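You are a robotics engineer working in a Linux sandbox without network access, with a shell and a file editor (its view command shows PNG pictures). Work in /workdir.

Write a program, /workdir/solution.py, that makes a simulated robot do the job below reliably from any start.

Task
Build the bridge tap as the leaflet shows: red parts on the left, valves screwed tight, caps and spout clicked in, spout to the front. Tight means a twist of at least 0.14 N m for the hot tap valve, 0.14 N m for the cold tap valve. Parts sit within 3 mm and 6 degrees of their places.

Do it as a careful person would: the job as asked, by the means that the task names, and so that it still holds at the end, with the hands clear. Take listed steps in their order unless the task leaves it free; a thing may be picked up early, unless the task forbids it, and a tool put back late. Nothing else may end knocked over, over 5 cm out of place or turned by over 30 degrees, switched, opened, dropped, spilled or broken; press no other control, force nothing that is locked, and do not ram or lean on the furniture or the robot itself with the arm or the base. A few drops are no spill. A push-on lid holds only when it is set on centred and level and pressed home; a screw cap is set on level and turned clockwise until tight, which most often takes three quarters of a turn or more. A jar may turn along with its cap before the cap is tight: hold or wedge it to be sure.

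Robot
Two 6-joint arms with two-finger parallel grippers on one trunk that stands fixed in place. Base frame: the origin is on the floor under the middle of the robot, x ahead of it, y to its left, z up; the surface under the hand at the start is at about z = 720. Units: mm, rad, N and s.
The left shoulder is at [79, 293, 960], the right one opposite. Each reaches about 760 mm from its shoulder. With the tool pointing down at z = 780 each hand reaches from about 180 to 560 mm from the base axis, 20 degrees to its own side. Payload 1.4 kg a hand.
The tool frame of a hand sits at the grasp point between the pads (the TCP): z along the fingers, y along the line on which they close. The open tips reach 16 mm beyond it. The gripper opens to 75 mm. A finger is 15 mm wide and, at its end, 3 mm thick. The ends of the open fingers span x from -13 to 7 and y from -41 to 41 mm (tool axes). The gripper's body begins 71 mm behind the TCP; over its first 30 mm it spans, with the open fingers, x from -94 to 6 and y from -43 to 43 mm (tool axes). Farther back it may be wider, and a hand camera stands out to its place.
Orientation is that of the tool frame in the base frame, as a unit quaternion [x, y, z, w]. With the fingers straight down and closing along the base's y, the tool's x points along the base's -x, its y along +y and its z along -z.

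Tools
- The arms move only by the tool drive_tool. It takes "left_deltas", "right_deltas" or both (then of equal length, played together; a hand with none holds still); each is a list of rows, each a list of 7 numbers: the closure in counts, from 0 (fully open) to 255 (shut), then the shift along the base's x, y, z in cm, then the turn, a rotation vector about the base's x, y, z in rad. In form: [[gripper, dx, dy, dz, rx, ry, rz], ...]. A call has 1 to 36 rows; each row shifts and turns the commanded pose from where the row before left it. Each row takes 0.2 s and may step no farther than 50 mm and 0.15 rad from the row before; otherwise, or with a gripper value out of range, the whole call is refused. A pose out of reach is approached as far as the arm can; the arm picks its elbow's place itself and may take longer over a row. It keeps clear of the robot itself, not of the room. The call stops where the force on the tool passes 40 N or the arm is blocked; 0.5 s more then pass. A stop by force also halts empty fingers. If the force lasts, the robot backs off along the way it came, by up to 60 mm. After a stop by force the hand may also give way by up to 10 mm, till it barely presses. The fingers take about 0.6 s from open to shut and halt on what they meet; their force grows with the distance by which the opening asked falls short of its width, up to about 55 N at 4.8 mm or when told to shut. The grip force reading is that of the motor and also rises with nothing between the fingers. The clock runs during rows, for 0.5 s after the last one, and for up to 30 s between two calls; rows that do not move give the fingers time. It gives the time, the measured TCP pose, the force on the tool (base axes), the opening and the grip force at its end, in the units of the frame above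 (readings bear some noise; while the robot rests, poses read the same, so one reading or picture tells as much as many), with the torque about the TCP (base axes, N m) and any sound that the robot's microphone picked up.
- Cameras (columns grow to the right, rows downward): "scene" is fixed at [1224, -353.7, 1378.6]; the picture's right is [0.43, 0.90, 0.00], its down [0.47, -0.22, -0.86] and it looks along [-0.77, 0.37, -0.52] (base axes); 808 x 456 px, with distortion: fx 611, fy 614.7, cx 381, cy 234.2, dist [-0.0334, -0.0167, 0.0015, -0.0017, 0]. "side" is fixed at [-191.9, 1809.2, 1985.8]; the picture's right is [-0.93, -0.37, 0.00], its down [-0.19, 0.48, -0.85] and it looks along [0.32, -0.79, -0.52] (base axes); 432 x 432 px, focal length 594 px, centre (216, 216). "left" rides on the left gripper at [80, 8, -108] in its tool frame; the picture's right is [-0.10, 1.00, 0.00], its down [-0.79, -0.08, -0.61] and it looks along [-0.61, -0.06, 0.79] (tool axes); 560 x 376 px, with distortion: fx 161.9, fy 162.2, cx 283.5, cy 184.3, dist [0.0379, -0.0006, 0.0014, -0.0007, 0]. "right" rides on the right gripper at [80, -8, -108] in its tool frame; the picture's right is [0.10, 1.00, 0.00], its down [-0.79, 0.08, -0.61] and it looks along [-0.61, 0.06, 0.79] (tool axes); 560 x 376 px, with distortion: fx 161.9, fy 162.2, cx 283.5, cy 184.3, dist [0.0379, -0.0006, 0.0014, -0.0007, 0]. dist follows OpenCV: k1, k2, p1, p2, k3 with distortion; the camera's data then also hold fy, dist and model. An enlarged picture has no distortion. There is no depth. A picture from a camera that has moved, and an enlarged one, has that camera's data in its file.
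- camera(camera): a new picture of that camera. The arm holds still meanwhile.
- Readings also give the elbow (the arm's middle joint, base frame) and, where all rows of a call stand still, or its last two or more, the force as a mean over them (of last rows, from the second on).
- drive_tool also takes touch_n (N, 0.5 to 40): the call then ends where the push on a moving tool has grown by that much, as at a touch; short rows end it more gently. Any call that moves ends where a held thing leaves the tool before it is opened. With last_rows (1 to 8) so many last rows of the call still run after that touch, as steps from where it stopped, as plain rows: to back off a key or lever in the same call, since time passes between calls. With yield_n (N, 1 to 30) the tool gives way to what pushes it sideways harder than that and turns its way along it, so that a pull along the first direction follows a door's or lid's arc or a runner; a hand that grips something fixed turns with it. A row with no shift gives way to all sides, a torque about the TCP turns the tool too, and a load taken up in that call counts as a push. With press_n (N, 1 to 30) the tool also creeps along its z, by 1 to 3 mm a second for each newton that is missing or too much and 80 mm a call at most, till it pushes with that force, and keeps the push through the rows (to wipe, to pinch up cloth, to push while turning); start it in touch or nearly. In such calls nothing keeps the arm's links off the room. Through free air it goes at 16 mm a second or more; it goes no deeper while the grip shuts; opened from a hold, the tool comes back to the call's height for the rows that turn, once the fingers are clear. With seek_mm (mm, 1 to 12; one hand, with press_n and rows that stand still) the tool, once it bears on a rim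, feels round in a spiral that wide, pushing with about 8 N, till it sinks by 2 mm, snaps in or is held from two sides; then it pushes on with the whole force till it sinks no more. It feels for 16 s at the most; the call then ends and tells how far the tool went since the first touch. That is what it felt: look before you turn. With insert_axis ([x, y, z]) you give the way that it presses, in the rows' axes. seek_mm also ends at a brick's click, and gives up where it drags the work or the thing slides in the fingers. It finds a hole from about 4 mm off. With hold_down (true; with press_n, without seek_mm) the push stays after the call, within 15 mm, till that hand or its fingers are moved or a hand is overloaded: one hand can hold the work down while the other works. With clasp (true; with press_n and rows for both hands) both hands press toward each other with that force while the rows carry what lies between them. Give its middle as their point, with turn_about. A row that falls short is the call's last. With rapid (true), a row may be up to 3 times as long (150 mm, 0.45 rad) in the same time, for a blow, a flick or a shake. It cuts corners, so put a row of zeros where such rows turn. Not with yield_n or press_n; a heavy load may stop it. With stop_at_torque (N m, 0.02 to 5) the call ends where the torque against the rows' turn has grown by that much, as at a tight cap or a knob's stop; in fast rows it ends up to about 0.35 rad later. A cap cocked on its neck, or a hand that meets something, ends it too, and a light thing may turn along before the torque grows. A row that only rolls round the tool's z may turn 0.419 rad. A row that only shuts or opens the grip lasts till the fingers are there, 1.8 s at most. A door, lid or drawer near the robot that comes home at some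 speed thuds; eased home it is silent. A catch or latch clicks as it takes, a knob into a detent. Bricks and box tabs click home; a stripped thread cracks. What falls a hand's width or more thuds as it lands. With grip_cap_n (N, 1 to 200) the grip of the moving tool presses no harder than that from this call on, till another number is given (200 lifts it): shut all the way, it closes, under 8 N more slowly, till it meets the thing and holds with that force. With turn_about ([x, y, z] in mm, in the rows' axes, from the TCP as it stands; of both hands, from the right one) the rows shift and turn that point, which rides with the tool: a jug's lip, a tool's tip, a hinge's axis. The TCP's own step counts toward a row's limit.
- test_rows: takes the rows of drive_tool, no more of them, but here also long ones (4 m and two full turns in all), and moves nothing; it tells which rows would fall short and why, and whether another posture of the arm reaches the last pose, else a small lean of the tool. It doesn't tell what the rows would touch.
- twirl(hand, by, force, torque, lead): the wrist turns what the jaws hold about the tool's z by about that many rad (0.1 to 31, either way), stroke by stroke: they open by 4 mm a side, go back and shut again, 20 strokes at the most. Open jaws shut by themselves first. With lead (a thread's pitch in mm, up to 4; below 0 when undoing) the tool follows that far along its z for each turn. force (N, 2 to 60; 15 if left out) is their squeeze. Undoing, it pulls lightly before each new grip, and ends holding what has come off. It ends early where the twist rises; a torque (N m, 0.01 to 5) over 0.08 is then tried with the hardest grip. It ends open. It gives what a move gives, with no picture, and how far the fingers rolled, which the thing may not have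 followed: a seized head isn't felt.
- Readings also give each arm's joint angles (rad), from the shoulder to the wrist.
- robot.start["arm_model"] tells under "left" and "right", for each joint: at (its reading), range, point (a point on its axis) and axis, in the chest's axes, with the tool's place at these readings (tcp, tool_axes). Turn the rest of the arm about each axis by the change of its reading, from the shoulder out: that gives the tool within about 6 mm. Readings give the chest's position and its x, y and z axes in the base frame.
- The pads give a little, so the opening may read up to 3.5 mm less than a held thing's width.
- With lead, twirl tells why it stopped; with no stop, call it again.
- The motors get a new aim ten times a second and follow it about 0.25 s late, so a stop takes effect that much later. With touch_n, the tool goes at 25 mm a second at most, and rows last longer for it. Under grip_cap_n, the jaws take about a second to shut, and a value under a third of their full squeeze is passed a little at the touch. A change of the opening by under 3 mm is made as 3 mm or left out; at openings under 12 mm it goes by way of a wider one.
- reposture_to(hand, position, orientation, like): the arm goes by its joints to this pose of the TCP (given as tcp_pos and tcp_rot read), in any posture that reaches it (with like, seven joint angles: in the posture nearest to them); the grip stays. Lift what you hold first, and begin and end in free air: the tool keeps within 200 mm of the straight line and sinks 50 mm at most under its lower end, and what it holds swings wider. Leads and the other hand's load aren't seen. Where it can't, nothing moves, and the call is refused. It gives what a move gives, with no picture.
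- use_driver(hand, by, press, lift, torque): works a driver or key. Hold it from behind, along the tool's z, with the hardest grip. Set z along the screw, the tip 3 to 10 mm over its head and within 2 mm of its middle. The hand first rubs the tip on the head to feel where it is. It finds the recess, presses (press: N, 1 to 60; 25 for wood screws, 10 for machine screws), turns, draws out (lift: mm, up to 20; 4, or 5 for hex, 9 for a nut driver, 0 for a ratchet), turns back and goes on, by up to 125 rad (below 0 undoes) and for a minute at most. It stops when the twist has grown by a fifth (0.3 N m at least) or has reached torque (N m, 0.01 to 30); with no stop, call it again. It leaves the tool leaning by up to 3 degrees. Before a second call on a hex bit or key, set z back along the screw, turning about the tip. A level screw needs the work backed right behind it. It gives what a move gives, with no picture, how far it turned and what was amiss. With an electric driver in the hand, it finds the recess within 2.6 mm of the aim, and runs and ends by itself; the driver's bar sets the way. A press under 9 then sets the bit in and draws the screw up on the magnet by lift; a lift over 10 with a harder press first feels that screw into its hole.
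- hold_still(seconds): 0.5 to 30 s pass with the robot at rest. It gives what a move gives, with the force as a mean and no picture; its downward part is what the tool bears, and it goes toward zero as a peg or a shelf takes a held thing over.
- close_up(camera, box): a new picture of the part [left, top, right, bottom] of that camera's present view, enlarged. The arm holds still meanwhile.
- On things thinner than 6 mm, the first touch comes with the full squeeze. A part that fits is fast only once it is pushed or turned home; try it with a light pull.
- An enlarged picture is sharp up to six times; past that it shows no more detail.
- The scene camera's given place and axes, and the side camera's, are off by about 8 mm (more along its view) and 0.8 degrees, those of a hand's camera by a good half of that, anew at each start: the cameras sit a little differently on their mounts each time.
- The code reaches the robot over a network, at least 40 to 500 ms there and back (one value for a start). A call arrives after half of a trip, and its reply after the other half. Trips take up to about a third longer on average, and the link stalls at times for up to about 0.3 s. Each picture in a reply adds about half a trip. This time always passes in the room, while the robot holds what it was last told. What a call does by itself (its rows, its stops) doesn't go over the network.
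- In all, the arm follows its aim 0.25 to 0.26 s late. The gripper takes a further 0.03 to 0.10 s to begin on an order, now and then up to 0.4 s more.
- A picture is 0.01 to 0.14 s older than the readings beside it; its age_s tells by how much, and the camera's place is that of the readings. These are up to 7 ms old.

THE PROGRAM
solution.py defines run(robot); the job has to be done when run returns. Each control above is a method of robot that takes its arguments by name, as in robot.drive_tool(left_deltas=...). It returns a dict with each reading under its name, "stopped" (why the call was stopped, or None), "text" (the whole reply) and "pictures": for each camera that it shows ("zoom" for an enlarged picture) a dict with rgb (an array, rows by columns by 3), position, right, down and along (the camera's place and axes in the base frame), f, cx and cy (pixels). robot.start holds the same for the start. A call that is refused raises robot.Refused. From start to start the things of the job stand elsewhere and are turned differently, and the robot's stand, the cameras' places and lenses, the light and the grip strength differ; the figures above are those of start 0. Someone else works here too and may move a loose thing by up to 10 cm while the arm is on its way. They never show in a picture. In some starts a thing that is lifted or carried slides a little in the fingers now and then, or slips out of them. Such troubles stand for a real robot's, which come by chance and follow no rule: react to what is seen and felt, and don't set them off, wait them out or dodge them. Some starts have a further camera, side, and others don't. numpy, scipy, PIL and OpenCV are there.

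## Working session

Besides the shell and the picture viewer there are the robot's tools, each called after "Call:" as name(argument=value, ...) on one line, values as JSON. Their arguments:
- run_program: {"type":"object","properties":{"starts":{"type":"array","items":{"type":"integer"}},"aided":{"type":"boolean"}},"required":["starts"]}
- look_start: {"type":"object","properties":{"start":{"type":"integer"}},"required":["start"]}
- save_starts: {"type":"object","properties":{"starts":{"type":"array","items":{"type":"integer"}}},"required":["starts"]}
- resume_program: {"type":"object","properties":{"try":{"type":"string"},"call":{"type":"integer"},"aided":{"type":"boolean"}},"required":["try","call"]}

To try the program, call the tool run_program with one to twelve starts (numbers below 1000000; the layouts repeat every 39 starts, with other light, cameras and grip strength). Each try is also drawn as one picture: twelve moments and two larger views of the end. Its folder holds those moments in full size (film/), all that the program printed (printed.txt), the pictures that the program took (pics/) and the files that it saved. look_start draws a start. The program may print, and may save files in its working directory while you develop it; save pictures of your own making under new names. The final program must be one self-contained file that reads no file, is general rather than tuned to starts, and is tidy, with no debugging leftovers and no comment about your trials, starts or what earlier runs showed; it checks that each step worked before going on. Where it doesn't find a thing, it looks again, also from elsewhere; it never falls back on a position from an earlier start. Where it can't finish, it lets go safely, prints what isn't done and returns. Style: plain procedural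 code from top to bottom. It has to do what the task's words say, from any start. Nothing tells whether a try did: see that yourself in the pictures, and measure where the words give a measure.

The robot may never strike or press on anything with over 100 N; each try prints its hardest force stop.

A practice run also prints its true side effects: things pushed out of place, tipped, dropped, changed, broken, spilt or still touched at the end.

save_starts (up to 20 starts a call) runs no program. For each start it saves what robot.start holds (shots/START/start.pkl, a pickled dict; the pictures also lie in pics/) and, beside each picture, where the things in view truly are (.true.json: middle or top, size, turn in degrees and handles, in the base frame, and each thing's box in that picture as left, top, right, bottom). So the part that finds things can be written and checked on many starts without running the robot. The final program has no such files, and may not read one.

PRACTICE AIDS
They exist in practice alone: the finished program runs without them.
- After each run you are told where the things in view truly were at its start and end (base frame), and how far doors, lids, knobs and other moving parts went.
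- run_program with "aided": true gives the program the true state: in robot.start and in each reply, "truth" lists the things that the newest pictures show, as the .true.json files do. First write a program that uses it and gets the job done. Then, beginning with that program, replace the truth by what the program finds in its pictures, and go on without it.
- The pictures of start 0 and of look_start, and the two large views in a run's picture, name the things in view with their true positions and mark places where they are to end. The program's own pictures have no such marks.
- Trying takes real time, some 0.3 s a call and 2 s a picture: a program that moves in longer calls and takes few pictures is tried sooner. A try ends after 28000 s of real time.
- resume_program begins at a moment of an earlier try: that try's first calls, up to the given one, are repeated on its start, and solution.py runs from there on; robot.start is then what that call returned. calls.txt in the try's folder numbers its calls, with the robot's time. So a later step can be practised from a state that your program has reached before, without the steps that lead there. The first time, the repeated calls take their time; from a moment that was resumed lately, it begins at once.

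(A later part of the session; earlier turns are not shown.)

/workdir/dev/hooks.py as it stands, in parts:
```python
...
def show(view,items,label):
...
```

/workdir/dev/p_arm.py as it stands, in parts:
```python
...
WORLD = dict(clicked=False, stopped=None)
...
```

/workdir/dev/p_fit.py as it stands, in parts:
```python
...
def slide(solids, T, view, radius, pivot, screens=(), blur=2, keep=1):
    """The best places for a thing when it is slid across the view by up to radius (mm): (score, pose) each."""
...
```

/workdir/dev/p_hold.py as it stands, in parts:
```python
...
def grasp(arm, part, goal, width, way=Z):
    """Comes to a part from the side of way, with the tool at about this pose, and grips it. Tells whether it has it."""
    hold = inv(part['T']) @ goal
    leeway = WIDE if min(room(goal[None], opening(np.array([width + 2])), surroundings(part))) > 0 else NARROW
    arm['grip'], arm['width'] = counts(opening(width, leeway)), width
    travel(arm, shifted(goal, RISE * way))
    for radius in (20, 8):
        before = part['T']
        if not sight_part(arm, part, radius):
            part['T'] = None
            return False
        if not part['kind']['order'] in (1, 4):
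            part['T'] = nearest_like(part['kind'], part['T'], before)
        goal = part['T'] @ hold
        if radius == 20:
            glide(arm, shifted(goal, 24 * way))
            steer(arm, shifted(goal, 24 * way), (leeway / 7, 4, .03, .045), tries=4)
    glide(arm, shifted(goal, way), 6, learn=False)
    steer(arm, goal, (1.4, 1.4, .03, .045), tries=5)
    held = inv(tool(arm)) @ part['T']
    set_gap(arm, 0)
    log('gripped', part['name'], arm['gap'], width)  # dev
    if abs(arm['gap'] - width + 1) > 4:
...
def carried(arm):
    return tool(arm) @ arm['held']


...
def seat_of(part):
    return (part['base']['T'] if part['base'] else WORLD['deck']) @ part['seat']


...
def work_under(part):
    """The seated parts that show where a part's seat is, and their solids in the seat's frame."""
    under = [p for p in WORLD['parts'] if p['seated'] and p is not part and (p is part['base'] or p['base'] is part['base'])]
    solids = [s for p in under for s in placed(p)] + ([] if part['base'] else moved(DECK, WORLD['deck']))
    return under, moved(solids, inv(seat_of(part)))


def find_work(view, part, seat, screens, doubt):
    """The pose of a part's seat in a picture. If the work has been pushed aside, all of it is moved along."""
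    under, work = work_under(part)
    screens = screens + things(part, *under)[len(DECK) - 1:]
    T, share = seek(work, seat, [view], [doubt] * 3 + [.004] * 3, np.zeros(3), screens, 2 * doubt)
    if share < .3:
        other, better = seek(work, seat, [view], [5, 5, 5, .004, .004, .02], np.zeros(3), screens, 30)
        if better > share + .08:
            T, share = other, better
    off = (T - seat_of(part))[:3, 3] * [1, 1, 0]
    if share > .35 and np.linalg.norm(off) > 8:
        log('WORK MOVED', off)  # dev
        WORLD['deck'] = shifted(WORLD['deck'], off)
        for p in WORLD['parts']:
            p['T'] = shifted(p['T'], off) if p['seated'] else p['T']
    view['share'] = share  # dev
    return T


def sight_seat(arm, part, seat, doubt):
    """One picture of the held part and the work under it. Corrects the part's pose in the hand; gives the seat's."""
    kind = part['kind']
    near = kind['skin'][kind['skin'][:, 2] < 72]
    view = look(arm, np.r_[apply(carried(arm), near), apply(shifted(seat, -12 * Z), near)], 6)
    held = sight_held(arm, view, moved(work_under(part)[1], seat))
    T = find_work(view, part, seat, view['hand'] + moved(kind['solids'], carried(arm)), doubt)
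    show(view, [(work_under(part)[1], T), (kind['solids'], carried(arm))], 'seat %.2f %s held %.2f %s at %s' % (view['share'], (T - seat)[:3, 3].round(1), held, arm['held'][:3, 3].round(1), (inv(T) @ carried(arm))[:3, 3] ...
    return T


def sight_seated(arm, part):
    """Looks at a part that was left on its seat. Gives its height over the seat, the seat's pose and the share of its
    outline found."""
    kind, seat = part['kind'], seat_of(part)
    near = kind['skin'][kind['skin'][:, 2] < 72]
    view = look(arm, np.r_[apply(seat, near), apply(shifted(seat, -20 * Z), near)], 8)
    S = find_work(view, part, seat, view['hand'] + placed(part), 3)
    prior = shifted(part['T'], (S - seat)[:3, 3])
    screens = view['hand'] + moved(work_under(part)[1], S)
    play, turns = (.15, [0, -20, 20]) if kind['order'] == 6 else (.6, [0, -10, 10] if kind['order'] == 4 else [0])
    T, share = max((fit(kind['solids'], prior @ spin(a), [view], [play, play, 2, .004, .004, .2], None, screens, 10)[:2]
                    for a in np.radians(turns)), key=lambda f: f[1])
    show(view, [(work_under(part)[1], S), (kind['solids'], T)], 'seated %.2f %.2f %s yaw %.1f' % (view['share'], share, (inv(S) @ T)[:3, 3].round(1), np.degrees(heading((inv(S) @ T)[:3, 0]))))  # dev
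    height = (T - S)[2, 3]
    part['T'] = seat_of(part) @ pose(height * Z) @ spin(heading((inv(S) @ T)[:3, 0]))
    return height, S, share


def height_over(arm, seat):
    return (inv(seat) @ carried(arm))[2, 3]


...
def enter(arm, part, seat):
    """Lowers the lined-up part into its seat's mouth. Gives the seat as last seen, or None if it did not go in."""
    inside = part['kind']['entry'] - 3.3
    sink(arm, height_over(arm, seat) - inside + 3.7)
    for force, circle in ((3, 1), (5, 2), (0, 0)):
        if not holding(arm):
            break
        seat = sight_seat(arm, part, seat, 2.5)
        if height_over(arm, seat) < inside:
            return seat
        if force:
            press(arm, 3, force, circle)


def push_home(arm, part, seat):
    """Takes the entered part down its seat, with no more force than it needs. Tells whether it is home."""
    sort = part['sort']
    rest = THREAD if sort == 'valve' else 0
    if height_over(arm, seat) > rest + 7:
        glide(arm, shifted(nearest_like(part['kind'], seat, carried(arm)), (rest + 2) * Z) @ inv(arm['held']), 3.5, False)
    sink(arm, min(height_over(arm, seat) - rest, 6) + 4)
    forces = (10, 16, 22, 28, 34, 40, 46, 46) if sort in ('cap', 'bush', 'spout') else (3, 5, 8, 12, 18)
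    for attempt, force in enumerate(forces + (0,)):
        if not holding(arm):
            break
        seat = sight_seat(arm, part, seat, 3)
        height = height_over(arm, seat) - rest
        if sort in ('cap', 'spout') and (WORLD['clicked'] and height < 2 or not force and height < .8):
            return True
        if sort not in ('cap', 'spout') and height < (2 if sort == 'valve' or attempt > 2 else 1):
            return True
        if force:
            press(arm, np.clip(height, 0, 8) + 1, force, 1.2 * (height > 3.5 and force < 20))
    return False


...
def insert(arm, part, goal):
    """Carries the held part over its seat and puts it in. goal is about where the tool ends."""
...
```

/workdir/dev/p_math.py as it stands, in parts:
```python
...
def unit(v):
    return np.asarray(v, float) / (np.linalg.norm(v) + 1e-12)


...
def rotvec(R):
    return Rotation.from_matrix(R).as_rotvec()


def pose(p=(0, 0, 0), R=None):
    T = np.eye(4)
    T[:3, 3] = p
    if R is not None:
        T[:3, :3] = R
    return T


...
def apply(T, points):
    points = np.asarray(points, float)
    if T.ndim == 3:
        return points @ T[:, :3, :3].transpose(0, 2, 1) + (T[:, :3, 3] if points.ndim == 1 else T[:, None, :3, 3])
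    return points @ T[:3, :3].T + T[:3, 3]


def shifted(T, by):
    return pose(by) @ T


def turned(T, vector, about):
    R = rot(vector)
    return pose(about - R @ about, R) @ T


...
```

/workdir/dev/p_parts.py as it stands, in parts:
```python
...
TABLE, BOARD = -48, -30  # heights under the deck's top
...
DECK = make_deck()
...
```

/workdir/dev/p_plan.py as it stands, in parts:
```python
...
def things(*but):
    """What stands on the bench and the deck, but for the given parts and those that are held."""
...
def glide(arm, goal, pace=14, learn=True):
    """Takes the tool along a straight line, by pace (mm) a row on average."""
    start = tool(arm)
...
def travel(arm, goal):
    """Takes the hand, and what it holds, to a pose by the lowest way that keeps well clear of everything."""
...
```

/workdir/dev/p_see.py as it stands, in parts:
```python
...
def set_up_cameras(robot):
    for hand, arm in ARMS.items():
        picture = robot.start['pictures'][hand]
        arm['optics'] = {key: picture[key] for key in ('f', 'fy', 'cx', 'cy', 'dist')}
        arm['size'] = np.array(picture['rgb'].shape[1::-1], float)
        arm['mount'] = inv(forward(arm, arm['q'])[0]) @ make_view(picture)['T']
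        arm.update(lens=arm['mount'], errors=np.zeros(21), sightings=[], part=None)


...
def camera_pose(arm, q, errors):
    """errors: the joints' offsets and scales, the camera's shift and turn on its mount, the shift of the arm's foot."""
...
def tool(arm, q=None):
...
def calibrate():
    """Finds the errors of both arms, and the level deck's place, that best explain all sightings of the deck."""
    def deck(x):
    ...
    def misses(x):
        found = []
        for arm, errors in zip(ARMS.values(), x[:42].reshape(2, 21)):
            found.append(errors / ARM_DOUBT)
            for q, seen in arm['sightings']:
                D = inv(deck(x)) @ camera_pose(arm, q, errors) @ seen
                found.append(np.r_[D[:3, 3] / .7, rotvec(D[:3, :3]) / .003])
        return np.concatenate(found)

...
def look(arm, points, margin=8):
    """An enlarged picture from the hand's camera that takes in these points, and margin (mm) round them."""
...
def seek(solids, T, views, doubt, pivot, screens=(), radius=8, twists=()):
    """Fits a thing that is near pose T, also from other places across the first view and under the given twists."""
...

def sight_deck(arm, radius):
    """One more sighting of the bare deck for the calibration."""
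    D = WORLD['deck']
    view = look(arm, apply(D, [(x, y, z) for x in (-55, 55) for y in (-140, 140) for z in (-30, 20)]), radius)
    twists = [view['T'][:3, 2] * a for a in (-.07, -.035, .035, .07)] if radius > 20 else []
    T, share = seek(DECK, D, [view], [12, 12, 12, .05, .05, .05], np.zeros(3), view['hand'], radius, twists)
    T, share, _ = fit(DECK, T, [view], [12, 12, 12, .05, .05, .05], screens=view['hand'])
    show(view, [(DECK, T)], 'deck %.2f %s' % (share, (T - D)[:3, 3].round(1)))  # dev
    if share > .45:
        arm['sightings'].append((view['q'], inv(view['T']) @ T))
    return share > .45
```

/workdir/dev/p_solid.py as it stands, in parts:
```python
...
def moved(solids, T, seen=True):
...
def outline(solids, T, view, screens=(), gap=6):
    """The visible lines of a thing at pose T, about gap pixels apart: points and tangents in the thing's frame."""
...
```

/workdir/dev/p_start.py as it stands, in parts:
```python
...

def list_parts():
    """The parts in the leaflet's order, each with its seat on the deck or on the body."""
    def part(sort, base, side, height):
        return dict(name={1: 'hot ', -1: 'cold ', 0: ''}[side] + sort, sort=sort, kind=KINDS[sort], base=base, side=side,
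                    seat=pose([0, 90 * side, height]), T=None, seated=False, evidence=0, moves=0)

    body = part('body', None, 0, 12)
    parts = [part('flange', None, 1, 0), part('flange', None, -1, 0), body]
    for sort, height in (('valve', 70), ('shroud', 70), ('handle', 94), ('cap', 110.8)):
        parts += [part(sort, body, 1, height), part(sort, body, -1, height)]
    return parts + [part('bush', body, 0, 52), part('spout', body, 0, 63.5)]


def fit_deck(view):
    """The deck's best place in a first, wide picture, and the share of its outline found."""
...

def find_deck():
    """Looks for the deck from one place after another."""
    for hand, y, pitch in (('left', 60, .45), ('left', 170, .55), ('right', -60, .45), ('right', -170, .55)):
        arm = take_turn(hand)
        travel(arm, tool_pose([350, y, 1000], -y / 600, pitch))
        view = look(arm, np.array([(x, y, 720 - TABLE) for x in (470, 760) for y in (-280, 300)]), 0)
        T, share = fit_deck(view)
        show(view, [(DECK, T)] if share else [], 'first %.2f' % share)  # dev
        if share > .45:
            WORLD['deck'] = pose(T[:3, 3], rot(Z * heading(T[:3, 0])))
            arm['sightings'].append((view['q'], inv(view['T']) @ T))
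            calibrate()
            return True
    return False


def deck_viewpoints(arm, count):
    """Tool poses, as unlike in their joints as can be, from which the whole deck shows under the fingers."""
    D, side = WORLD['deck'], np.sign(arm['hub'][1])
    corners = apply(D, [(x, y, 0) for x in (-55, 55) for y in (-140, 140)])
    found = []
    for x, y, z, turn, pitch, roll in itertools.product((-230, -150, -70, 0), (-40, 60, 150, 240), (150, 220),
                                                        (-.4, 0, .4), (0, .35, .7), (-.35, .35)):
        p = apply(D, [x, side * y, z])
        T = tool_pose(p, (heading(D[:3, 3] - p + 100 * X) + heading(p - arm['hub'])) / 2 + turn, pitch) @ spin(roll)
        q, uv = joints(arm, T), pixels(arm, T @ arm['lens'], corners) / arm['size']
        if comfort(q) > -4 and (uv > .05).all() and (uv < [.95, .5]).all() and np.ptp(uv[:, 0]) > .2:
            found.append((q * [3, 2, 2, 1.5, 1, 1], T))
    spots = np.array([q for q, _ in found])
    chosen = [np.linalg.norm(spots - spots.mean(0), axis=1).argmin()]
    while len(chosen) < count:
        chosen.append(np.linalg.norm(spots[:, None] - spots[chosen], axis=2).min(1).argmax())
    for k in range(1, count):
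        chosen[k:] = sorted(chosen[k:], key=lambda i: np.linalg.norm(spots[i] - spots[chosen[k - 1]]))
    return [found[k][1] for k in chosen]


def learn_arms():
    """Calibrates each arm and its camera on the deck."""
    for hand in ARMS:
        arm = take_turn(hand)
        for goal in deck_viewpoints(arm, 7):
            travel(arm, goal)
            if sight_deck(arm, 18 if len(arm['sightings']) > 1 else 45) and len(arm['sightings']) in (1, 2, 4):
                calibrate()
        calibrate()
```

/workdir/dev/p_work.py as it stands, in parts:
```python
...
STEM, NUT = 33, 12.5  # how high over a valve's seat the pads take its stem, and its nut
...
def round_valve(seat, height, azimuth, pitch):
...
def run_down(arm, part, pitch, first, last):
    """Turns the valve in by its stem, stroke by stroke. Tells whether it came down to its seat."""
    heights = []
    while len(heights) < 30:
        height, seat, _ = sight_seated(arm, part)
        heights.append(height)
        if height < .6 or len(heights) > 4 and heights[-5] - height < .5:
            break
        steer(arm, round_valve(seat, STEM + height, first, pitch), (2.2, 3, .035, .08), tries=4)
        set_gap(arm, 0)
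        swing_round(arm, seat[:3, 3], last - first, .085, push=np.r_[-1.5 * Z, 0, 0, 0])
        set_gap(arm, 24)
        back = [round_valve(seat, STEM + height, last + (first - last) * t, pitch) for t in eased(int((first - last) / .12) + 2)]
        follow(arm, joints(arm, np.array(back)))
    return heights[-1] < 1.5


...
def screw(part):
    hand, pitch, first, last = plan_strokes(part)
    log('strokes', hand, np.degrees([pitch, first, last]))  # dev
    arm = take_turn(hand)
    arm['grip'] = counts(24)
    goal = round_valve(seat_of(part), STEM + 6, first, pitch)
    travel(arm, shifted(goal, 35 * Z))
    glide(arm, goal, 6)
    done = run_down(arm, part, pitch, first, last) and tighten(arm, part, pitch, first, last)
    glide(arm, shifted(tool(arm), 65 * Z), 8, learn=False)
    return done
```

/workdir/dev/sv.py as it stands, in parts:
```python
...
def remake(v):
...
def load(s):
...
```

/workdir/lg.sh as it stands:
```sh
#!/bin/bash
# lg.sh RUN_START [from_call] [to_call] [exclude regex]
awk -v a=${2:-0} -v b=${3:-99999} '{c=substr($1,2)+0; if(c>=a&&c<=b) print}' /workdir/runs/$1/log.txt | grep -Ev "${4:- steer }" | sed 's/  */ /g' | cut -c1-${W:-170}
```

```bash
cd /workdir; W=130 ./lg.sh 030_start14 148 330 "steer|travel" | grep -v "line up" | head -70
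```

```text
[148 320] #74 seated 0.65 0.66 [ 0.1 -0.1 -0.3] yaw 0.0
[148 320] MARK hot valve cpu 37
[148 320] PLAN hot valve -2.02 right None 0 (np.int64(1), np.int64(24)) -0.71 -1.32
[151 332] #75 hot valve 0.53 [ -6.81 -18.22 7.65]
[153 335] #76 hot valve 0.47 [-0.8 -0.16 -0.01]
[160 349] gripped hot valve 7.80 8.20
[163 357] WORK MOVED [11.18 3.97 0. ]
[163 357] #77 seat 0.45 [11.2 4. 9.5] held 0.44 [31.9 0. 27.3] at [-14.4 -2.3 26.2]
[166 363] #78 seat 0.60 [0.9 2.1 0.4] held 0.46 [31.9 0.1 27.1] at [-0.9 -2.1 25.3]
[170 369] #79 seat 0.61 [-0.3 0.7 0.4] held 0.47 [32. 0.1 27.1] at [ 1.4 -1.1 23.7]
[174 375] #80 seat 0.61 [-0.3 0.3 -0.8] held 0.46 [31.5 0.1 27.9] at [ 3.4 3.8 39.9]
[179 384] #81 seat 0.60 [-0.5 0.6 1.4] held 0.46 [32.1 0. 26.7] at [ 0.1 -0.7 22.3]
[183 390] #82 seat 0.54 [-0.4 -0.5 0.2] held 0.44 [31.9 0. 27.1] at [ 0.7 1.2 16.2]
[188 399] #83 seat 0.63 [ 0.2 -0.2 -0.8] held 0.47 [31.7 0.1 27.5] at [ 0.2 0.4 29. ]
[188 399] MARK lined hot valve cpu 40
[190 401] #84 seat 0.58 [-0.5 -0.3 -2.6] held 0.43 [31.9 0. 27. ] at [-2.8 -2.5 19.6]
[190 401] press 3 3 1
[192 407] #85 seat 0.61 [-0.6 0.1 1.8] held 0.50 [33.1 0.2 24.9] at [-1.5 -1. 19.2]
[192 407] press 3 5 2
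[194 414] #86 seat 0.59 [-0.4 0.7 0.6] held 0.46 [33. 0.3 23.4] at [-0.3 0.2 24. ]
[196 417] #87 seat 0.55 [-0.6 3.1 9.3] held 0.49 [32.8 0.3 23.8] at [-1.4 -0.5 20.6]
[200 424] #88 seat 0.66 [-0.3 -0.5 0.8] held 0.52 [34.6 0.3 21. ] at [-0.8 -0.7 22.8]
[204 431] #89 seat 0.64 [ 0.1 -0.9 0.5] held 0.53 [34.2 0.3 21.3] at [ 2.1 3.1 28.1]
[207 435] #90 seat 0.64 [-0.3 0.3 -0.3] held 0.56 [34.3 0.3 21.3] at [ 0.9 0.1 24.4]
[207 435] MARK lined hot valve cpu 41
[209 438] #91 seat 0.59 [-0.2 -0.6 -2.1] held 0.50 [34.3 0.2 21.3] at [ 0. -0.7 19.1]
[209 438] press 3 3 1
[211 444] #92 seat 0.53 [-0.5 -1.4 2.1] held 0.50 [34.4 0.4 21.5] at [0. 0.4 8.6]
[213 446] #93 seat 0.51 [-0.7 0.2 -2.4] held 0.55 [34.2 0.4 21.6] at [0.1 0.6 8.2]
[213 446] press 3.74 3 0.00
[215 450] #94 seat 0.52 [ 0.5 -0.6 1.7] held 0.52 [33.7 0.4 22.6] at [0.8 1.4 5.7]
[219 456] #95 seated 0.51 0.43 [-0.1 0. 5.8] yaw 37.1
[219 456] MARK screw hot valve cpu 42
[219 456] strokes left [ 30. 60. -75.]
[223 474] WORK MOVED [-11.07 -5.8 0. ]
[223 474] #96 seated 0.59 0.06 [-11.2 -5.4 6.3] yaw 67.0
[232 498] #97 seated 0.61 0.52 [ 0.1 -0. 4.3] yaw 24.1
[237 516] #98 seated 0.64 0.55 [ 0.1 -0. 3.8] yaw 10.4
[242 534] #99 seated 0.63 0.50 [ 0.1 -0.1 3.1] yaw -2.0
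[247 552] #100 seated 0.61 0.53 [ 0.1 -0. 2.4] yaw -16.1
[252 570] #101 seated 0.61 0.51 [ 0.1 -0. 1.7] yaw -29.7
[257 588] #102 seated 0.63 0.52 [ 0.1 -0. 1.2] yaw -43.1
[263 607] #103 seated 0.62 0.49 [ 0.1 -0. 0.5] yaw -56.8
[265 609] #104 seated 0.66 0.49 [ 0.1 -0. 0.5] yaw -56.6
[273 635] tighten gap 22.40 stopped False gone 28.27
[275 637] #105 seated 0.60 0.55 [ 0.1 -0.1 0.5] yaw -24.7
[284 663] tighten gap 22.70 stopped False gone 28.13
[286 664] #106 seated 0.67 0.50 [ 0. -0. 0.5] yaw -52.6
[293 683] tighten gap 22.40 stopped False gone 28.19
[295 684] #107 seated 0.58 0.52 [0.1 0. 0.2] yaw -80.1
[301 706] tighten gap 22.40 stopped False gone 27.83
[303 707] #108 seated 0.69 0.50 [ 0. -0. 0.2] yaw -108.8
[305 718] tighten gap 22.40 stopped False gone 27.37
[307 720] #109 seated 0.60 0.51 [ 0.1 -0. 0. ] yaw -74.6
[313 738] REPLY ['stopped in row 15 (left hand): the torque grew by the amount asked; the commanded pose is now the measured one']
[314 739] tighten gap 22.40 stopped True gone 7.44
[316 740] #110 seated 0.65 0.52 [-0. -0.1 0. ] yaw -82.8
[318 745] REPLY ['stopped in row 6 (left hand): the torque grew by the amount asked; the commanded pose is now the measured one'] 
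[319 746] tighten gap 22.40 stopped True gone -0.01
[321 747] #111 seated 0.67 0.53 [-0. -0.1 -0. ] yaw -83.0
[322 752] MARK cold valve cpu 46
[322 752] PLAN cold valve -0.54 right None 0 (np.int64(1), np.int64(21)) -0.22 -0.33
[325 762] #112 cold valve 0.58 [ -2.06 -14.61 4.55]
[329 769] #113 cold valve 0.58 [-3.19 0.32 -1.06]
```

```bash
cd /workdir; W=100 ./lg.sh 030_start14 0 36 "steer|travel"; for s in 3 8 15 18 26; do grep -E "fingers|first|calibrated \[" runs/030_start$s/log.txt | sed 's/  */ /g' | sed -n '1,3p;$p' | cut -d']' -f2- | tr '\n' ' '; echo; done
```

```text
[2 6] #1 fingers 0.86 [ 1.2 -3.2 0.7]
[3 6] #2 fingers 0.76 [-8.9 -1.8 5. ]
[6 17] #3 first 0.70
[6 17] calibrated [1, 0] rms 0.25 deck [557.1 117.72 762.72 0.02]
[8 21] #4 deck 0.69 [ 0.3 1.6 -1. ]
[8 21] calibrated [2, 0] rms 0.31 deck [557.01 116.81 766.12 0.01]
[10 27] #5 deck 0.57 [-1.2 -0.8 0.9]
[12 32] #6 deck 0.57 [ 1.5 0. -0.9]
[12 32] calibrated [4, 0] rms 0.40 deck [554.63 120.38 764.53 0.02]
[14 38] #7 deck 0.77 [ 0.1 -1.3 1. ]
[16 43] #8 deck 0.71 [0.6 0.6 2.1]
[18 48] #9 deck 0.59 [1.4 0.2 0.8]
[20 53] #10 deck 0.48 [ 1.5 -0.2 -0.9]
[20 53] calibrated [8, 0] rms 0.57 deck [556.08 120.62 764.97 0.01]
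[23 64] #11 deck 0.47 [ 1.8 5.6 30.6]
[23 64] calibrated [8, 1] rms 0.61 deck [556.93 121.93 766.51 0.02]
[25 69] #12 deck 0.61 [ 10.1 -1.4 -16. ]
[25 69] calibrated [8, 2] rms 1.34 deck [559.75 125.72 758.23 0.03]
[27 75] #13 deck 0.29 [-22.2 -1.3 16.4]
[29 80] #14 deck 0.43 [ 9.3 -8.8 7.5]
[31 84] #15 deck 0.43 [ 18.9 -10.8 3.8]
[33 90] #16 deck 0.62 [27.5 -9.2 -2.4]
[35 95] #17 deck 0.66 [ 13.6 9.4 -12.6]
[35 95] calibrated [8, 4] rms 1.79 deck [559.43 116.37 757.15 0.03]
[35 95] calibrated [8, 4] rms 1.79 deck [559.43 116.37 757.15 0.03]
[35 95] MARK calibrated cpu 7
 #1 fingers 0.85 [-9. 6.8 13. ]  #2 fingers 0.78 [1.6 2.4 2.3]  #3 first 0.62  calibrated [7, 7] rms 0.94 deck [547.58 19.77 771.87 0.02] 
 #1 fingers 0.88 [-8.9 -3.1 5.3]  #2 fingers 0.83 [-5. 1.1 -2.3]  #3 first 0.64  calibrated [8, 6] rms 0.63 deck [555.17 14.46 765.17 0.01] 
 #1 fingers 0.87 [-4.6 1.1 1.7]  #2 fingers 0.85 [ 4.4 6.4 -1.6]  #3 first 0.67  calibrated [8, 7] rms 0.68 deck [555.8 -65.33 764.98 -0.05] 
 #1 fingers 0.79 [-6.3 3.4 1.6]  #2 fingers 0.71 [-5.5 -2. 2.6]  #3 first 0.64  calibrated [8, 7] rms 1.02 deck [673.68 -24.34 766.6 0.02] 
 #1 fingers 0.84 [ 2.4 -2.9 -11.7]  #2 fingers 0.84 [0.5 0.3 1.4]  #3 first 0.70  calibrated [8, 7] rms 0.83 deck [643.15 11.31 766.24 0. ] 
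```

```bash
cd /workdir; V=runs/030_start14/v; python3 mont.py /tmp/m.png 3 scale=0.9 $V/011.jpg $V/012.jpg $V/013.jpg $V/014.jpg $V/015.jpg $V/016.jpg
```

```text
(no output)
```

View /tmp/m.png

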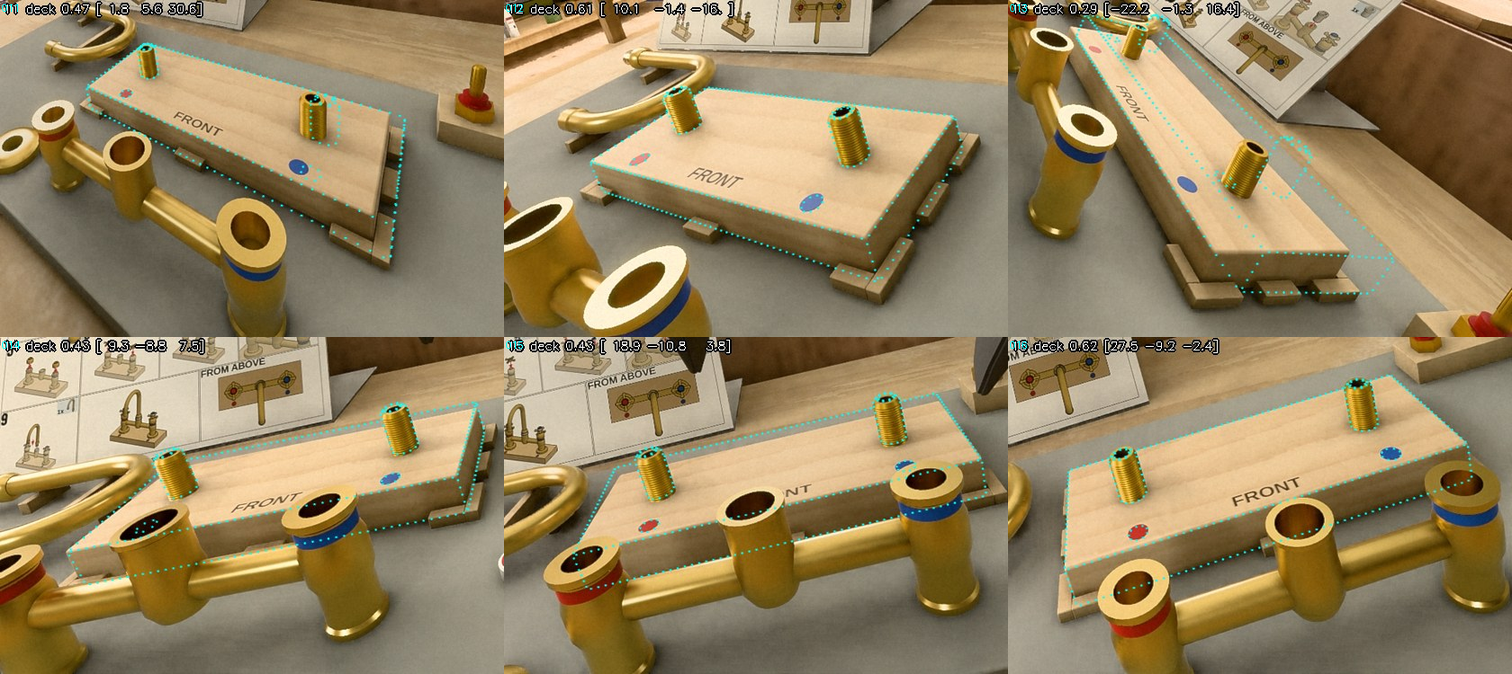

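```bash
cd /workdir; W=120 ./lg.sh 030_start3 36 72 "steer|travel"| awk '{printf "%s | ", $0} END {print ""}' | sed 's/\[[0-9]* [0-9]*\] //g' | cut -c1-2500; echo; W=120 ./lg.sh 030_start3 380 470 "steer|line up| seat " | grep -vE ": [a-z]+ -[0-9]+ T"
```

```text
#18 find body 120 [443. -23. 742.] | #19 ends -18.5 | #20 ends -18.5 | #21 spot [ 686. -182.]: valve 91 T0 [ 651. -176. 761.] | #22 spot [ 586. -194.]: shroud 122 T0 [ 572. -190. 738.] | #23 spot [ 416. -180.]: cap 102 T0 [ 414. -180. 743.] | #24 spot [ 684. -250.]: valve 78 T0 [ 652. -241. 761.] | #25 spot [ 428. -226.]: cap 96 T0 [ 426. -224. 742.] | #26 spot [ 628. -158.]: handle -0 T0 [ 653. -177. 742.] | #27 spot [716. 2.]: bush 80 T34 [665. 11. 730.] | #28 spot [ 398. -328.]: cap -47 T94 [ 374. -322. 753.] | #29 spot [ 398. -304.]: handle 133 T0 [ 389. -303. 744.] | #30 spot [ 716. -480.]: shroud -22 T96 [ 758. -495. 742.] | #31 spot [658. 268.]: shroud -59 T0 [639. 282. 742.] | #32 spot [574. 270.]: cap -50 T91 [581. 283. 752.] | #33 spot [532. 266.]: shroud -40 T112 [508. 278. 764.] | #34 spot [654. 224.]: cap -43 T91 [612. 227. 752.] | #35 spot [586. 216.]: shroud -42 T107 [593. 218. 763.] | #36 spot [323. 232.]: flange 165 T0 [325. 228. 722.] | #37 spot [421. 422.]: flange 177 T0 [418. 415. 739.] | #38 spot [303. 152.]: bush 115 T0 [307. 137. 724.] | #39 find spout 75 [655. 406. 759.] | #40 spot [634. 340.]: handle -18 T0 [660. 342. 742.] | SURVEY [('hot flange', (164, array([324., 228., 728.]), 0)), ('cold flange', (177, array([417., 415., 745.]), 0 | MARK hot flange cpu 27 | PLAN hot flange -4.57 left None 0 (np.int64(0), np.int64(5)) -0.04 -4.52 | #41 hot flange 0.02 [ 0.68 -0.8 0.29] | MARK hot flange cpu 28 | #42 spot [321. 230.]: flange 136 T0 [324. 227. 722.] | #43 spot [427. 364.]: flange 187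 T0 [424. 360. 740.] | #44 spot [355. 412.]: bush -23 T76 [371. 414. 752.] | SURVEY [('hot flange', (187, array([424., 360., 746.]), 0)), ('cold flange', (164, array([324., 228., 728.]), 0 | PLAN hot flange -4.57 left None 0 (np.int64(0), np.int64(5)) -0.05 -4.52 | 

[382 843] REPLY ['stopped in row 5 (right hand): the torque grew by the amount asked; the commanded pose is now the meas
[383 844] tighten gap 22.60 stopped True gone 0.04
[385 845] #117 seated 0.50 0.42 [ 0.1 -0.1 0.1] yaw -101.9
[386 849] MARK hot shroud cpu 50
[386 849] PLAN hot shroud -14.55 right [385.27 9.77 741.87] 14 (np.int64(1), np.int64(6)) -8.33 -inf
[386 849] travel right [ 571.63 -189.94 808.48] rows 24 spare 3.29
[389 858] #118 hot shroud 0.62 [-2.91 1.71 -0.26]
[391 861] #119 hot shroud 0.58 [-0.86 0.73 -0.88]
[393 865] gripped hot shroud 35.90 37
[394 868] travel right [385.27 9.77 812.67] rows 31 spare 1.93
[397 879] #120 hold 0.50 [-0.2 0. 18.8]
[403 888] #121 hot shroud 0.63 [ 0.29 -0.15 -0.25]
[403 888] MARK hot shroud cpu 51
[403 888] PLAN hot shroud -0.21 left None 0 (np.int64(0), np.int64(10)) -0.08 -0.13
[403 888] travel right [ 270. -470. 991.87] rows 25 spare 5.00
[404 896] travel left [380.24 9.28 811.94] rows 24 spare 5.00
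[406 902] #122 hot shroud 0.62 [ 0.28 -4.25 -2.07]
[408 904] #123 hot shroud 0.65 [-0.78 -0.04 0.37]
[412 911] gripped hot shroud 35.90 37
[413 914] travel left [541.75 111.92 939.47] rows 20 spare 2.00
[426 934] MARK lined hot shroud cpu 53
[428 936] press 3 3 1
[436 949] #131 seated 0.56 0.62 [ 1.1 -0.7 -1.7] yaw 147.8
[436 949] MARK cold shroud cpu 54
[436 949] travel left [270. 470. 991.87] rows 20 spare 1.97
[437 954] travel right [ 317.58 -50.23 1021.87] rows 26 spare 5.00
[440 961] #132 spot [706. 2.]: bush 66 T35 [663. 13. 730.]
[440 961] travel right [ 270. -470. 991.87] rows 26 spare 5.00
[441 969] travel left [ 317.58 89.77 1021.87] rows 24 spare 5.00
[444 975] #133 spot [716. 12.]: bush 25 T33 [677. 27. 729.]
[444 975] travel left [270. 470. 991.87] rows 24 spare 5.00
[445 983] travel right [ 317.58 -280.23 1021.87] rows 14 spare 5.00
[448 987] travel right [ 270. -470. 991.87] rows 14 spare 5.00
[449 993] travel left [ 317.58 319.77 1021.87] rows 12 spare 5.00
[452 997] #136 spot [461. 434.]: bush 37 T77 [481. 415. 752.]
[453 997] travel left [ 317.58 319.77 1021.87] rows 9 spare 6.66
[456 1003] SURVEY [('cold shroud', False), ('hot handle', (132, array([ 389., -303., 752.]), 0)), ('cold handle', False)
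[456 1003] travel left [ 270. 39.77 1021.87] rows 19 spare 5.00
[465 1010] travel left [270. 470. 991.87] rows 28 spare 5.00
[466 1025] travel right [ 270. -0.23 1021.87] rows 29 spare 5.00
```

```bash
cd /workdir; grep -nE "close_up" runs/030_start3/calls.txt | sed -n '18,20p;28,33p' | cut -c1-150; grep -E "close_up" runs/030_start3/calls.txt | awk '$1+0>436 && $1+0<460' | cut -c1-120; grep -E "close_up" runs/030_start15/calls.txt | awk '$1+0>34 && $1+0<66' | cut -c1-120
```

```text
37:37 92.1 s close_up
38:38 92.6 s close_up
39:39 92.8 s close_up
48:48 104.9 s close_up
49:49 105.6 s close_up
50:50 107.7 s close_up
53:53 119.0 s close_up
54:54 119.7 s close_up
55:55 120.6 s close_up
439 961.1 s close_up
440 961.5 s close_up
443 975.4 s close_up
444 975.8 s close_up
447 987.2 s close_up
448 987.6 s close_up
451 996.8 s close_up
452 997.1 s close_up
453 998.5 s close_up
455 1003.3 s close_up
456 1003.7 s close_up
458 1009.7 s close_up
459 1010.1 s close_up
35 76.7 s close_up
37 81.0 s close_up
38 81.3 s close_up
39 81.4 s close_up
40 82.0 s close_up
41 83.0 s close_up
42 83.8 s close_up
43 84.8 s close_up
44 85.5 s close_up
46 90.8 s close_up
47 91.0 s close_up
48 91.9 s close_up
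49 92.8 s close_up
50 94.3 s close_up
52 98.3 s close_up
53 98.5 s close_up
56 109.2 s close_up
57 109.8 s close_up
58 110.6 s close_up
59 112.0 s close_up
60 112.9 s close_up
62 118.5 s close_up
63 119.0 s close_up
64 120.0 s close_up
```

```bash
cd /workdir; P=runs/030_start3/pics; python3 mont.py /tmp/m.png 3 rot scale=0.9 $P/037_zoom.png $P/439_zoom.png $P/443_zoom.png $P/447_zoom.png $P/440_zoom.png runs/030_start15/pics/056_zoom.png
```

```text
Traceback (most recent call last):
  File "/workdir/mont.py", line 7, in <module>
    ims=[Image.open(f).convert('RGB') for f in a]
         ~~~~~~~~~~^^^
FileNotFoundError: [Errno 2] No such file or directory: 'runs/030_start3/pics/037_zoom.png'
```

View /tmp/m.png

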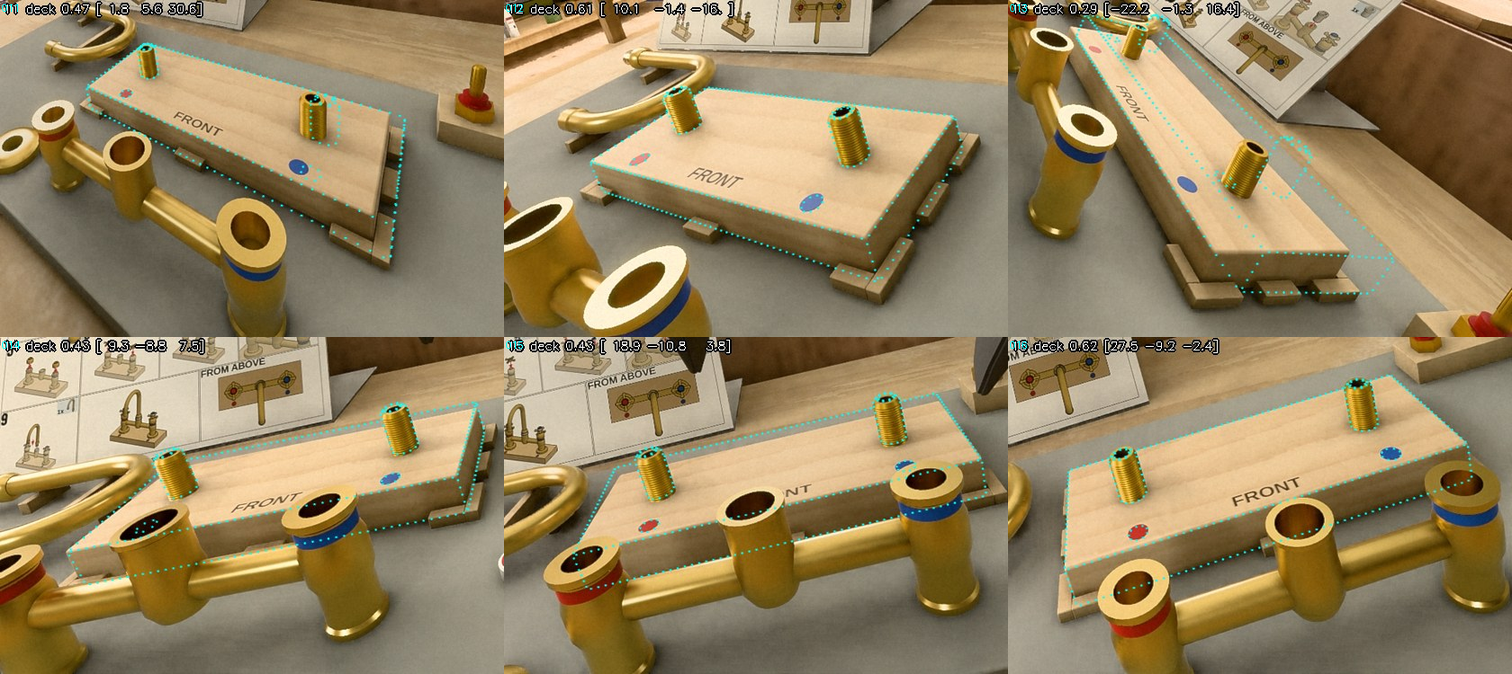

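```bash
cd /workdir; cp dev/p_*.py dev/old/; python3 - <<'E'
p='dev/p_see.py';s=open(p).read()
a=s.index("def sight_deck")
s=s[:a]+'''def fit_deck(view, starts, radius):
    """The deck's best pose in a picture, sought round each of the starts, and how well it fits there (0 to 1)."""
    found = [(score, S) for T in starts for score, S in slide(DECK, T, view, radius, np.zeros(3), view['hand'], 3)
             if len(outline(DECK, S, view, view['hand'])[0]) > 100]
    fits = [(starts[0], 0)]
    for _, T in sorted(found, key=lambda f: -f[0])[:14]:
        for reach in (14, 8):
            T, share, _ = fit(DECK, T, [view], [30, 30, 30, .06, .06, .06], None, view['hand'], reach)
        details = fit(DECK[1:], T, [view], [.01] * 3 + [1e-5] * 3, None, view['hand'] + moved(DECK[:1], T), 2)[1]
        fits.append((T, (share + details) / 2))
    return max(fits, key=lambda f: f[1])


def sight_deck(arm, radius):
    """One more sighting of the bare deck for the calibration. radius: how far (mm) it may be from where it is thought."""
    D = WORLD['deck']
    view = look(arm, apply(D, [(x, y, z) for x in (-55, 55) for y in (-140, 140) for z in (-30, 20)]), radius)
    starts = [shifted(turned(D, turn * radius / 900, D[:3, 3]), view['T'][:3, 2] * farther * radius / 3)
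              for turn in np.array(list(itertools.product((0, -1, 1), repeat=3))) for farther in (0, -1, 1)]
    T, share = fit_deck(view, starts, radius)
    show(view, [(DECK, T)], 'deck %.2f %s' % (share, (T - D)[:3, 3].round(1)))  # dev
    if share > .42:
        arm['sightings'].append((view['q'], inv(view['T']) @ T))
    return share > .42
'''
open(p,'w').write(s)
E
cat > /tmp/d.py <<'E'
import sys;sys.path.insert(0,'/workdir/dev')
from sv import *
import p_see,time
rng=np.random.default_rng(int(sys.argv[1]))
out=[]
for d in sorted(glob.glob('/workdir/runs/030_start*')+glob.glob('/workdir/runs/029_start*'))[int(sys.argv[1])::2]:
    o=[]
    for f in sorted(glob.glob(d+'/v/0[01]?.pkl')):
        v,Ts,label=pickle.load(open(f,'rb'))
        if not label.startswith('deck') : continue
        if rng.random()<.5 and 'start14' not in d: continue
        view=remake(v);T0=Ts[0];radius=45
        D=shifted(turned(T0,rng.normal(0,.035,3),T0[:3,3]),rng.normal(0,13,3))
        starts = [shifted(turned(D, turn * radius / 900, D[:3, 3]), view['T'][:3, 2] * farther * radius / 3)
              for turn in np.array(list(itertools.product((0, -1, 1), repeat=3))) for farther in (0, -1, 1)]
        t=time.time();T,share=p_see.fit_deck(view,starts,radius)
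        e=np.linalg.norm((T-T0)[:3,3])+200*np.linalg.norm(rotvec(T[:3,:3]@T0[:3,:3].T))
        o.append('%s>%.2f%s'%(label.split()[1][1:],share,'(%s:%.0f)'%(f[-7:-4],e) if e>2 else ''))
    print(d[-11:],*o,'%.1fs'%(time.time()-t),flush=True)
E
python3 /tmp/d.py 0 > /tmp/o1.txt & python3 /tmp/d.py 1 > /tmp/o2.txt; wait; cat /tmp/o1.txt /tmp/o2.txt
```

```text
/029_start1 .68>0.66 .64>0.62 .61>0.58 .58>0.52 .68>0.65 .67>0.65 .71>0.67 .70>0.69 1.1s
029_start14 .70>0.70 .61>0.61 .48>0.51 .57>0.61 .56>0.60 .74>0.68 .68>0.67 .67>0.64 .57>0.51 .56>0.51 .52>0.53 .58>0.59 .60>0.63 .68>0.65 1.2s
029_start20 .60>0.61 .41>0.44 .43>0.49 .56>0.60 .58>0.52 .62>0.57 .55>0.46 .49>0.44(016:11) 1.0s
029_start26 .75>0.70 .61>0.59 .59>0.56 .60>0.58 .65>0.63 .69>0.65 .70>0.62 .59>0.49 .64>0.40(015:25) 1.2s
029_start32 .69>0.68 .67>0.67 .62>0.62 .54>0.55 .62>0.61 .69>0.66 .61>0.56 .62>0.60 .68>0.67 1.1s
029_start37 .64>0.62 .61>0.59 .57>0.54 .55>0.52 .56>0.55 .59>0.55 .60>0.42(013:19) .67>0.64 .64>0.58 1.0s
030_start14 .69>0.69 .57>0.61 .57>0.56 .77>0.72 .71>0.71 .59>0.55 .48>0.51 .47>0.64(011:23) .61>0.57 .29>0.53(013:45) .43>0.54(014:13) .43>0.62(015:19) .62>0.65 .66>0.64 1.2s
030_start18 .63>0.64 .55>0.44 .60>0.56 .62>0.59 .61>0.59 .61>0.58 .61>0.56 .56>0.49 .52>0.48 1.0s
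/030_start3 .61>0.59 .45>0.48 .59>0.59 1.1s
029_start12 .63>0.57 .59>0.58 .65>0.61 .54>0.49 .71>0.66 1.3s
029_start18 .65>0.61 .68>0.60 .59>0.57 .69>0.62 .61>0.59 .60>0.60 .61>0.55 .58>0.47 .54>0.50 0.9s
029_start24 .55>0.58 .53>0.53 .67>0.63 .68>0.62 .73>0.69 .60>0.64 .61>0.53 .58>0.57 1.1s
029_start27 .56>0.51 .67>0.65 .72>0.66 .65>0.62 .66>0.61 .58>0.55 .65>0.59 .62>0.61 1.2s
029_start34 .70>0.71 .63>0.60 .62>0.56 .70>0.67 .71>0.67 1.2s
/029_start8 .62>0.63 .60>0.57 .63>0.59 .52>0.51 1.0s
030_start15 .69>0.68 .74>0.73 .68>0.67 .61>0.58 .55>0.54 .73>0.70 .50>0.49 .55>0.61 1.2s
030_start26 .69>0.71 .66>0.65 .70>0.65 .70>0.63 .64>0.56 1.3s
/030_start8 .64>0.65 .61>0.58 .63>0.60 .59>0.60 .58>0.58 .51>0.49 .51>0.51 1.1s
```

```bash
cd /workdir; python3 - <<'E'
p='dev/p_see.py';s=open(p).read()
a=s.index("def sight_deck")
s=s[:a]+'''def sight_deck(arm, view, radius):
    """Enters a picture of the bare deck as a sighting for the calibration, or betters it if it is one already.
    radius: how far (mm) the deck may be from where it is thought to be."""
    D = view['T'] @ inv(camera_pose(arm, view['q'], arm['errors'])) @ WORLD['deck']
    starts = [shifted(turned(D, turn * radius / 900, D[:3, 3]), view['T'][:3, 2] * farther * radius / 3)
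              for turn in np.array(list(itertools.product((0, -1, 1), repeat=3))) for farther in (0, -1, 1)]
    T, share = fit_deck(view, starts, radius)
    show(view, [(DECK, T)], 'deck %.2f %s' % (share, (T - D)[:3, 3].round(1)))  # dev
    if share > view.get('share', .42):
        view['share'] = share
        arm['sightings'][tuple(view['q'])] = inv(view['T']) @ T
'''
s=s.replace("sightings=[]","sightings={}").replace("for q, seen in arm['sightings']:","for q, seen in arm['sightings'].items():").replace("camera_pose(arm, q, errors) @ seen","camera_pose(arm, np.array(q), errors) @ seen")
open(p,'w').write(s)

p='dev/p_start.py';s=open(p).read()
a=s.index("def fit_deck");b=s.index("def find_deck")
s=s[:a]+s[b:]
s=s.replace('''        T, share = fit_deck(view)
''','''        T, share = fit_deck(view, [turned(pose([x, y, 720 - TABLE]), view['T'][:3, 2] * twist, view['T'][:3, 3])
                                   for x in (530, 610, 690) for y in range(-160, 161, 80)
                                   for twist in (-.07, -.025, .025, .07)], 45)
''').replace("arm['sightings'].append((view['q'], inv(view['T']) @ T))","arm['sightings'][tuple(view['q'])] = inv(view['T']) @ T")
s=s.replace("if share > .45:","if share > .48:")
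a=s.index("def learn_arms")
s=s[:a]+'''def learn_arm(arm):
    """Calibrates an arm and its camera on the deck. Tells whether enough pictures agree."""
    views = []
    for count in (7, 11):
        for goal in deck_viewpoints(arm, count):
            travel(arm, goal)
            radius = 25 if len(arm['sightings']) > 2 else 45
            views.append(look(arm, apply(WORLD['deck'], DECK_CORNERS), radius))
            sight_deck(arm, views[-1], radius)
            calibrate()
        for view in views:
            sight_deck(arm, view, 12)
        calibrate()
        for q, seen in list(arm['sightings'].items()):
            miss = apply(camera_pose(arm, np.array(q), arm['errors']) @ seen, DECK_CORNERS) - apply(WORLD['deck'], DECK_CORNERS)
            log('miss', np.abs(miss).max())  # dev
            if np.abs(miss).max() > 6:
                del arm['sightings'][q]
        calibrate()
        if len(arm['sightings']) > 5:
            return True
    return False
'''
s=s.replace('''    corners = apply(D, [(x, y, 0) for x in (-55, 55) for y in (-140, 140)])
''','''    corners = apply(D, DECK_CORNERS[1::2] * [1, 1, 0])
''')
s=s.replace('''def list_parts():''','''DECK_CORNERS = np.array([(x, y, z) for x in (-55, 55) for y in (-140, 140) for z in (-30, 20)])


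def list_parts():''')
open(p,'w').write(s)

p='dev/p_hold.py';s=open(p).read()
a=s.index("def find_work");b=s.index("def sight_seat(")
s=s[:a]+'''def find_work(view, part, seat, screens, doubt):
    """The pose of a part's seat in a picture, sought near the given one and, failing that, farther off."""
    under, work = work_under(part)
    screens = screens + things(part, *under)[len(DECK) - 1:]
    T, share = seek(work, seat, [view], [doubt] * 3 + [.004] * 3, np.zeros(3), screens, 2 * doubt)
    if share < .42:
        other, better = seek(work, seat, [view], [5, 5, 5, .004, .004, .02], np.zeros(3), screens, 30)
        if better > share + .08:
            T, share = other, better
    view['share'] = share  # dev
    return T


def height_seen(arm, seat, T, play):
    """How high a part at pose T stands over its seat. A picture tells distance badly, so the part is moved along the
    line of sight toward the seat's axis: the more, the less play (mm) it has round that axis."""
    off, sight = (T - seat)[:3, 3], unit(T[:3, 3] - apply(tool(arm), arm['lens'][:3, 3]))
    return off[2] - sight[2] * (off[:2] @ sight[:2]) / (sight[:2] @ sight[:2] + (play / 2.5) ** 2)


'''+s[b:]
s=s.replace("    height = (T - S)[2, 3]\n","    height = height_seen(arm, S, T, .5)\n")
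s=s.replace("'seated %.2f %.2f %s yaw %.1f' % (view['share'], share, (inv(S) @ T)[:3, 3].round(1),","'seated %.2f %.2f off %s h %.1f yaw %.1f' % (view['share'], share, (S - seat)[:3, 3].round(1), height_seen(arm, S, T, .5),")
s=s.replace("        if height_over(arm, seat) < inside:","        if height_seen(arm, seat, carried(arm), 1.5) < inside:")
s=s.replace("        height = height_over(arm, seat) - rest\n","        height = height_seen(arm, seat, carried(arm), .6) - rest\n")
s=s.replace('''    for radius in (20, 8):''','''    for radius in (28, 8):''').replace("if radius == 20:","if radius > 8:")
open(p,'w').write(s)

p='dev/p_work.py';s=open(p).read()
s=s.replace("if height < .6 or len(heights) > 4 and heights[-5] - height < .5:","if max(heights[-2:]) < .7 or len(heights) > 4 and heights[-5] - height < .5:")
s=s.replace('''    goal = round_valve(seat_of(part), STEM + 6, first, pitch)
    travel(arm, shifted(goal, 35 * Z))
    glide(arm, goal, 6)
''','''    travel(arm, round_valve(seat_of(part), STEM + 41, first, pitch))
    height, seat, _ = sight_seated(arm, part)
    glide(arm, round_valve(seat, STEM + height, first, pitch), 6)
''')
open(p,'w').write(s)
E
grep -n "^\[" runs/030_start8/log.txt | sed -n '1p' >/dev/null; W=130 ./lg.sh 030_start8 0 9999 | grep -E "MARK|PLAN|REPLY|press|hold " | cut -d' ' -f1-12 | awk '/hot shroud/{f=1} f' | sed 's/np.int64//g' | head -70
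```

```text
[415 957] MARK hot shroud cpu 80
[485 1121] PLAN hot shroud -1.11 left None 0 ((0), (10)) -0.97
[502 1161] MARK lined hot shroud cpu 136
[510 1170] MARK cold shroud cpu 137
[510 1170] PLAN cold shroud -9.79 right meeting None 14 ((0), (15))
[522 1207] #215 hold 0.34 [-0.9 0.1 6.8]
[533 1231] #218 hold 0.74 [12.3 -0. 15.5]
[545 1252] MARK lined cold shroud cpu 144
[547 1254] press 3 3 1
[555 1267] MARK hot handle cpu 145
[555 1267] PLAN hot handle -1.46 left None 0 ((0), (10)) -1.05
[586 1319] MARK lined hot handle cpu 146
[588 1321] press 3 3 1
[592 1329] press 2.16 3 0.00
[598 1338] MARK cold handle cpu 148
[598 1338] PLAN cold handle -1.05 right None 0 ((1), (10)) -0.64
[613 1372] MARK lined cold handle cpu 149
[615 1374] press 3 3 1
[623 1388] MARK hot cap cpu 151
[623 1388] PLAN hot cap -0.12 left None 0 ((0), (11)) -0.04
[660 1452] MARK lined hot cap cpu 154
[662 1454] press 3 3 1
[666 1462] press 3.51 10 0.00
[668 1465] press 3.37 16 0.00
[669 1469] REPLY ['heard: snap'] []
[674 1475] MARK cold cap cpu 155
[674 1475] PLAN cold cap -0.11 right None 0 ((1), (10)) -0.05
[692 1512] MARK lined cold cap cpu 156
[696 1516] press 3.40 10 0.00
[697 1520] REPLY ['heard: snap'] []
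[702 1525] MARK bush cpu 157
[702 1525] PLAN bush -0.25 right None 0 ((1), (11)) -0.09 -0.15
[722 1562] MARK lined bush cpu 159
[724 1564] press 3 3 1
[726 1570] press 3 5 2
[741 1592] MARK lined bush cpu 161
[743 1595] press 3 3 1
[748 1606] press 9.00 10 1.20
[750 1612] press 9.00 16 1.20
[756 1625] MARK spout cpu 162
[756 1625] PLAN spout -13.10 left None 248 ((0), (140)) -4.23 -8.87
[770 1658] MARK spout cpu 163
[770 1658] PLAN spout -10.34 left None 248 ((0), (116)) -4.29 -6.05
[793 1700] MARK lined spout cpu 166
[798 1706] press 1.55 10 0.00
[800 1710] press 3.60 16 0.00
[802 1714] press 3.72 22 0.00
[803 1719] REPLY ['heard: snap'] []
[808 1724] MARK end cpu 168
```

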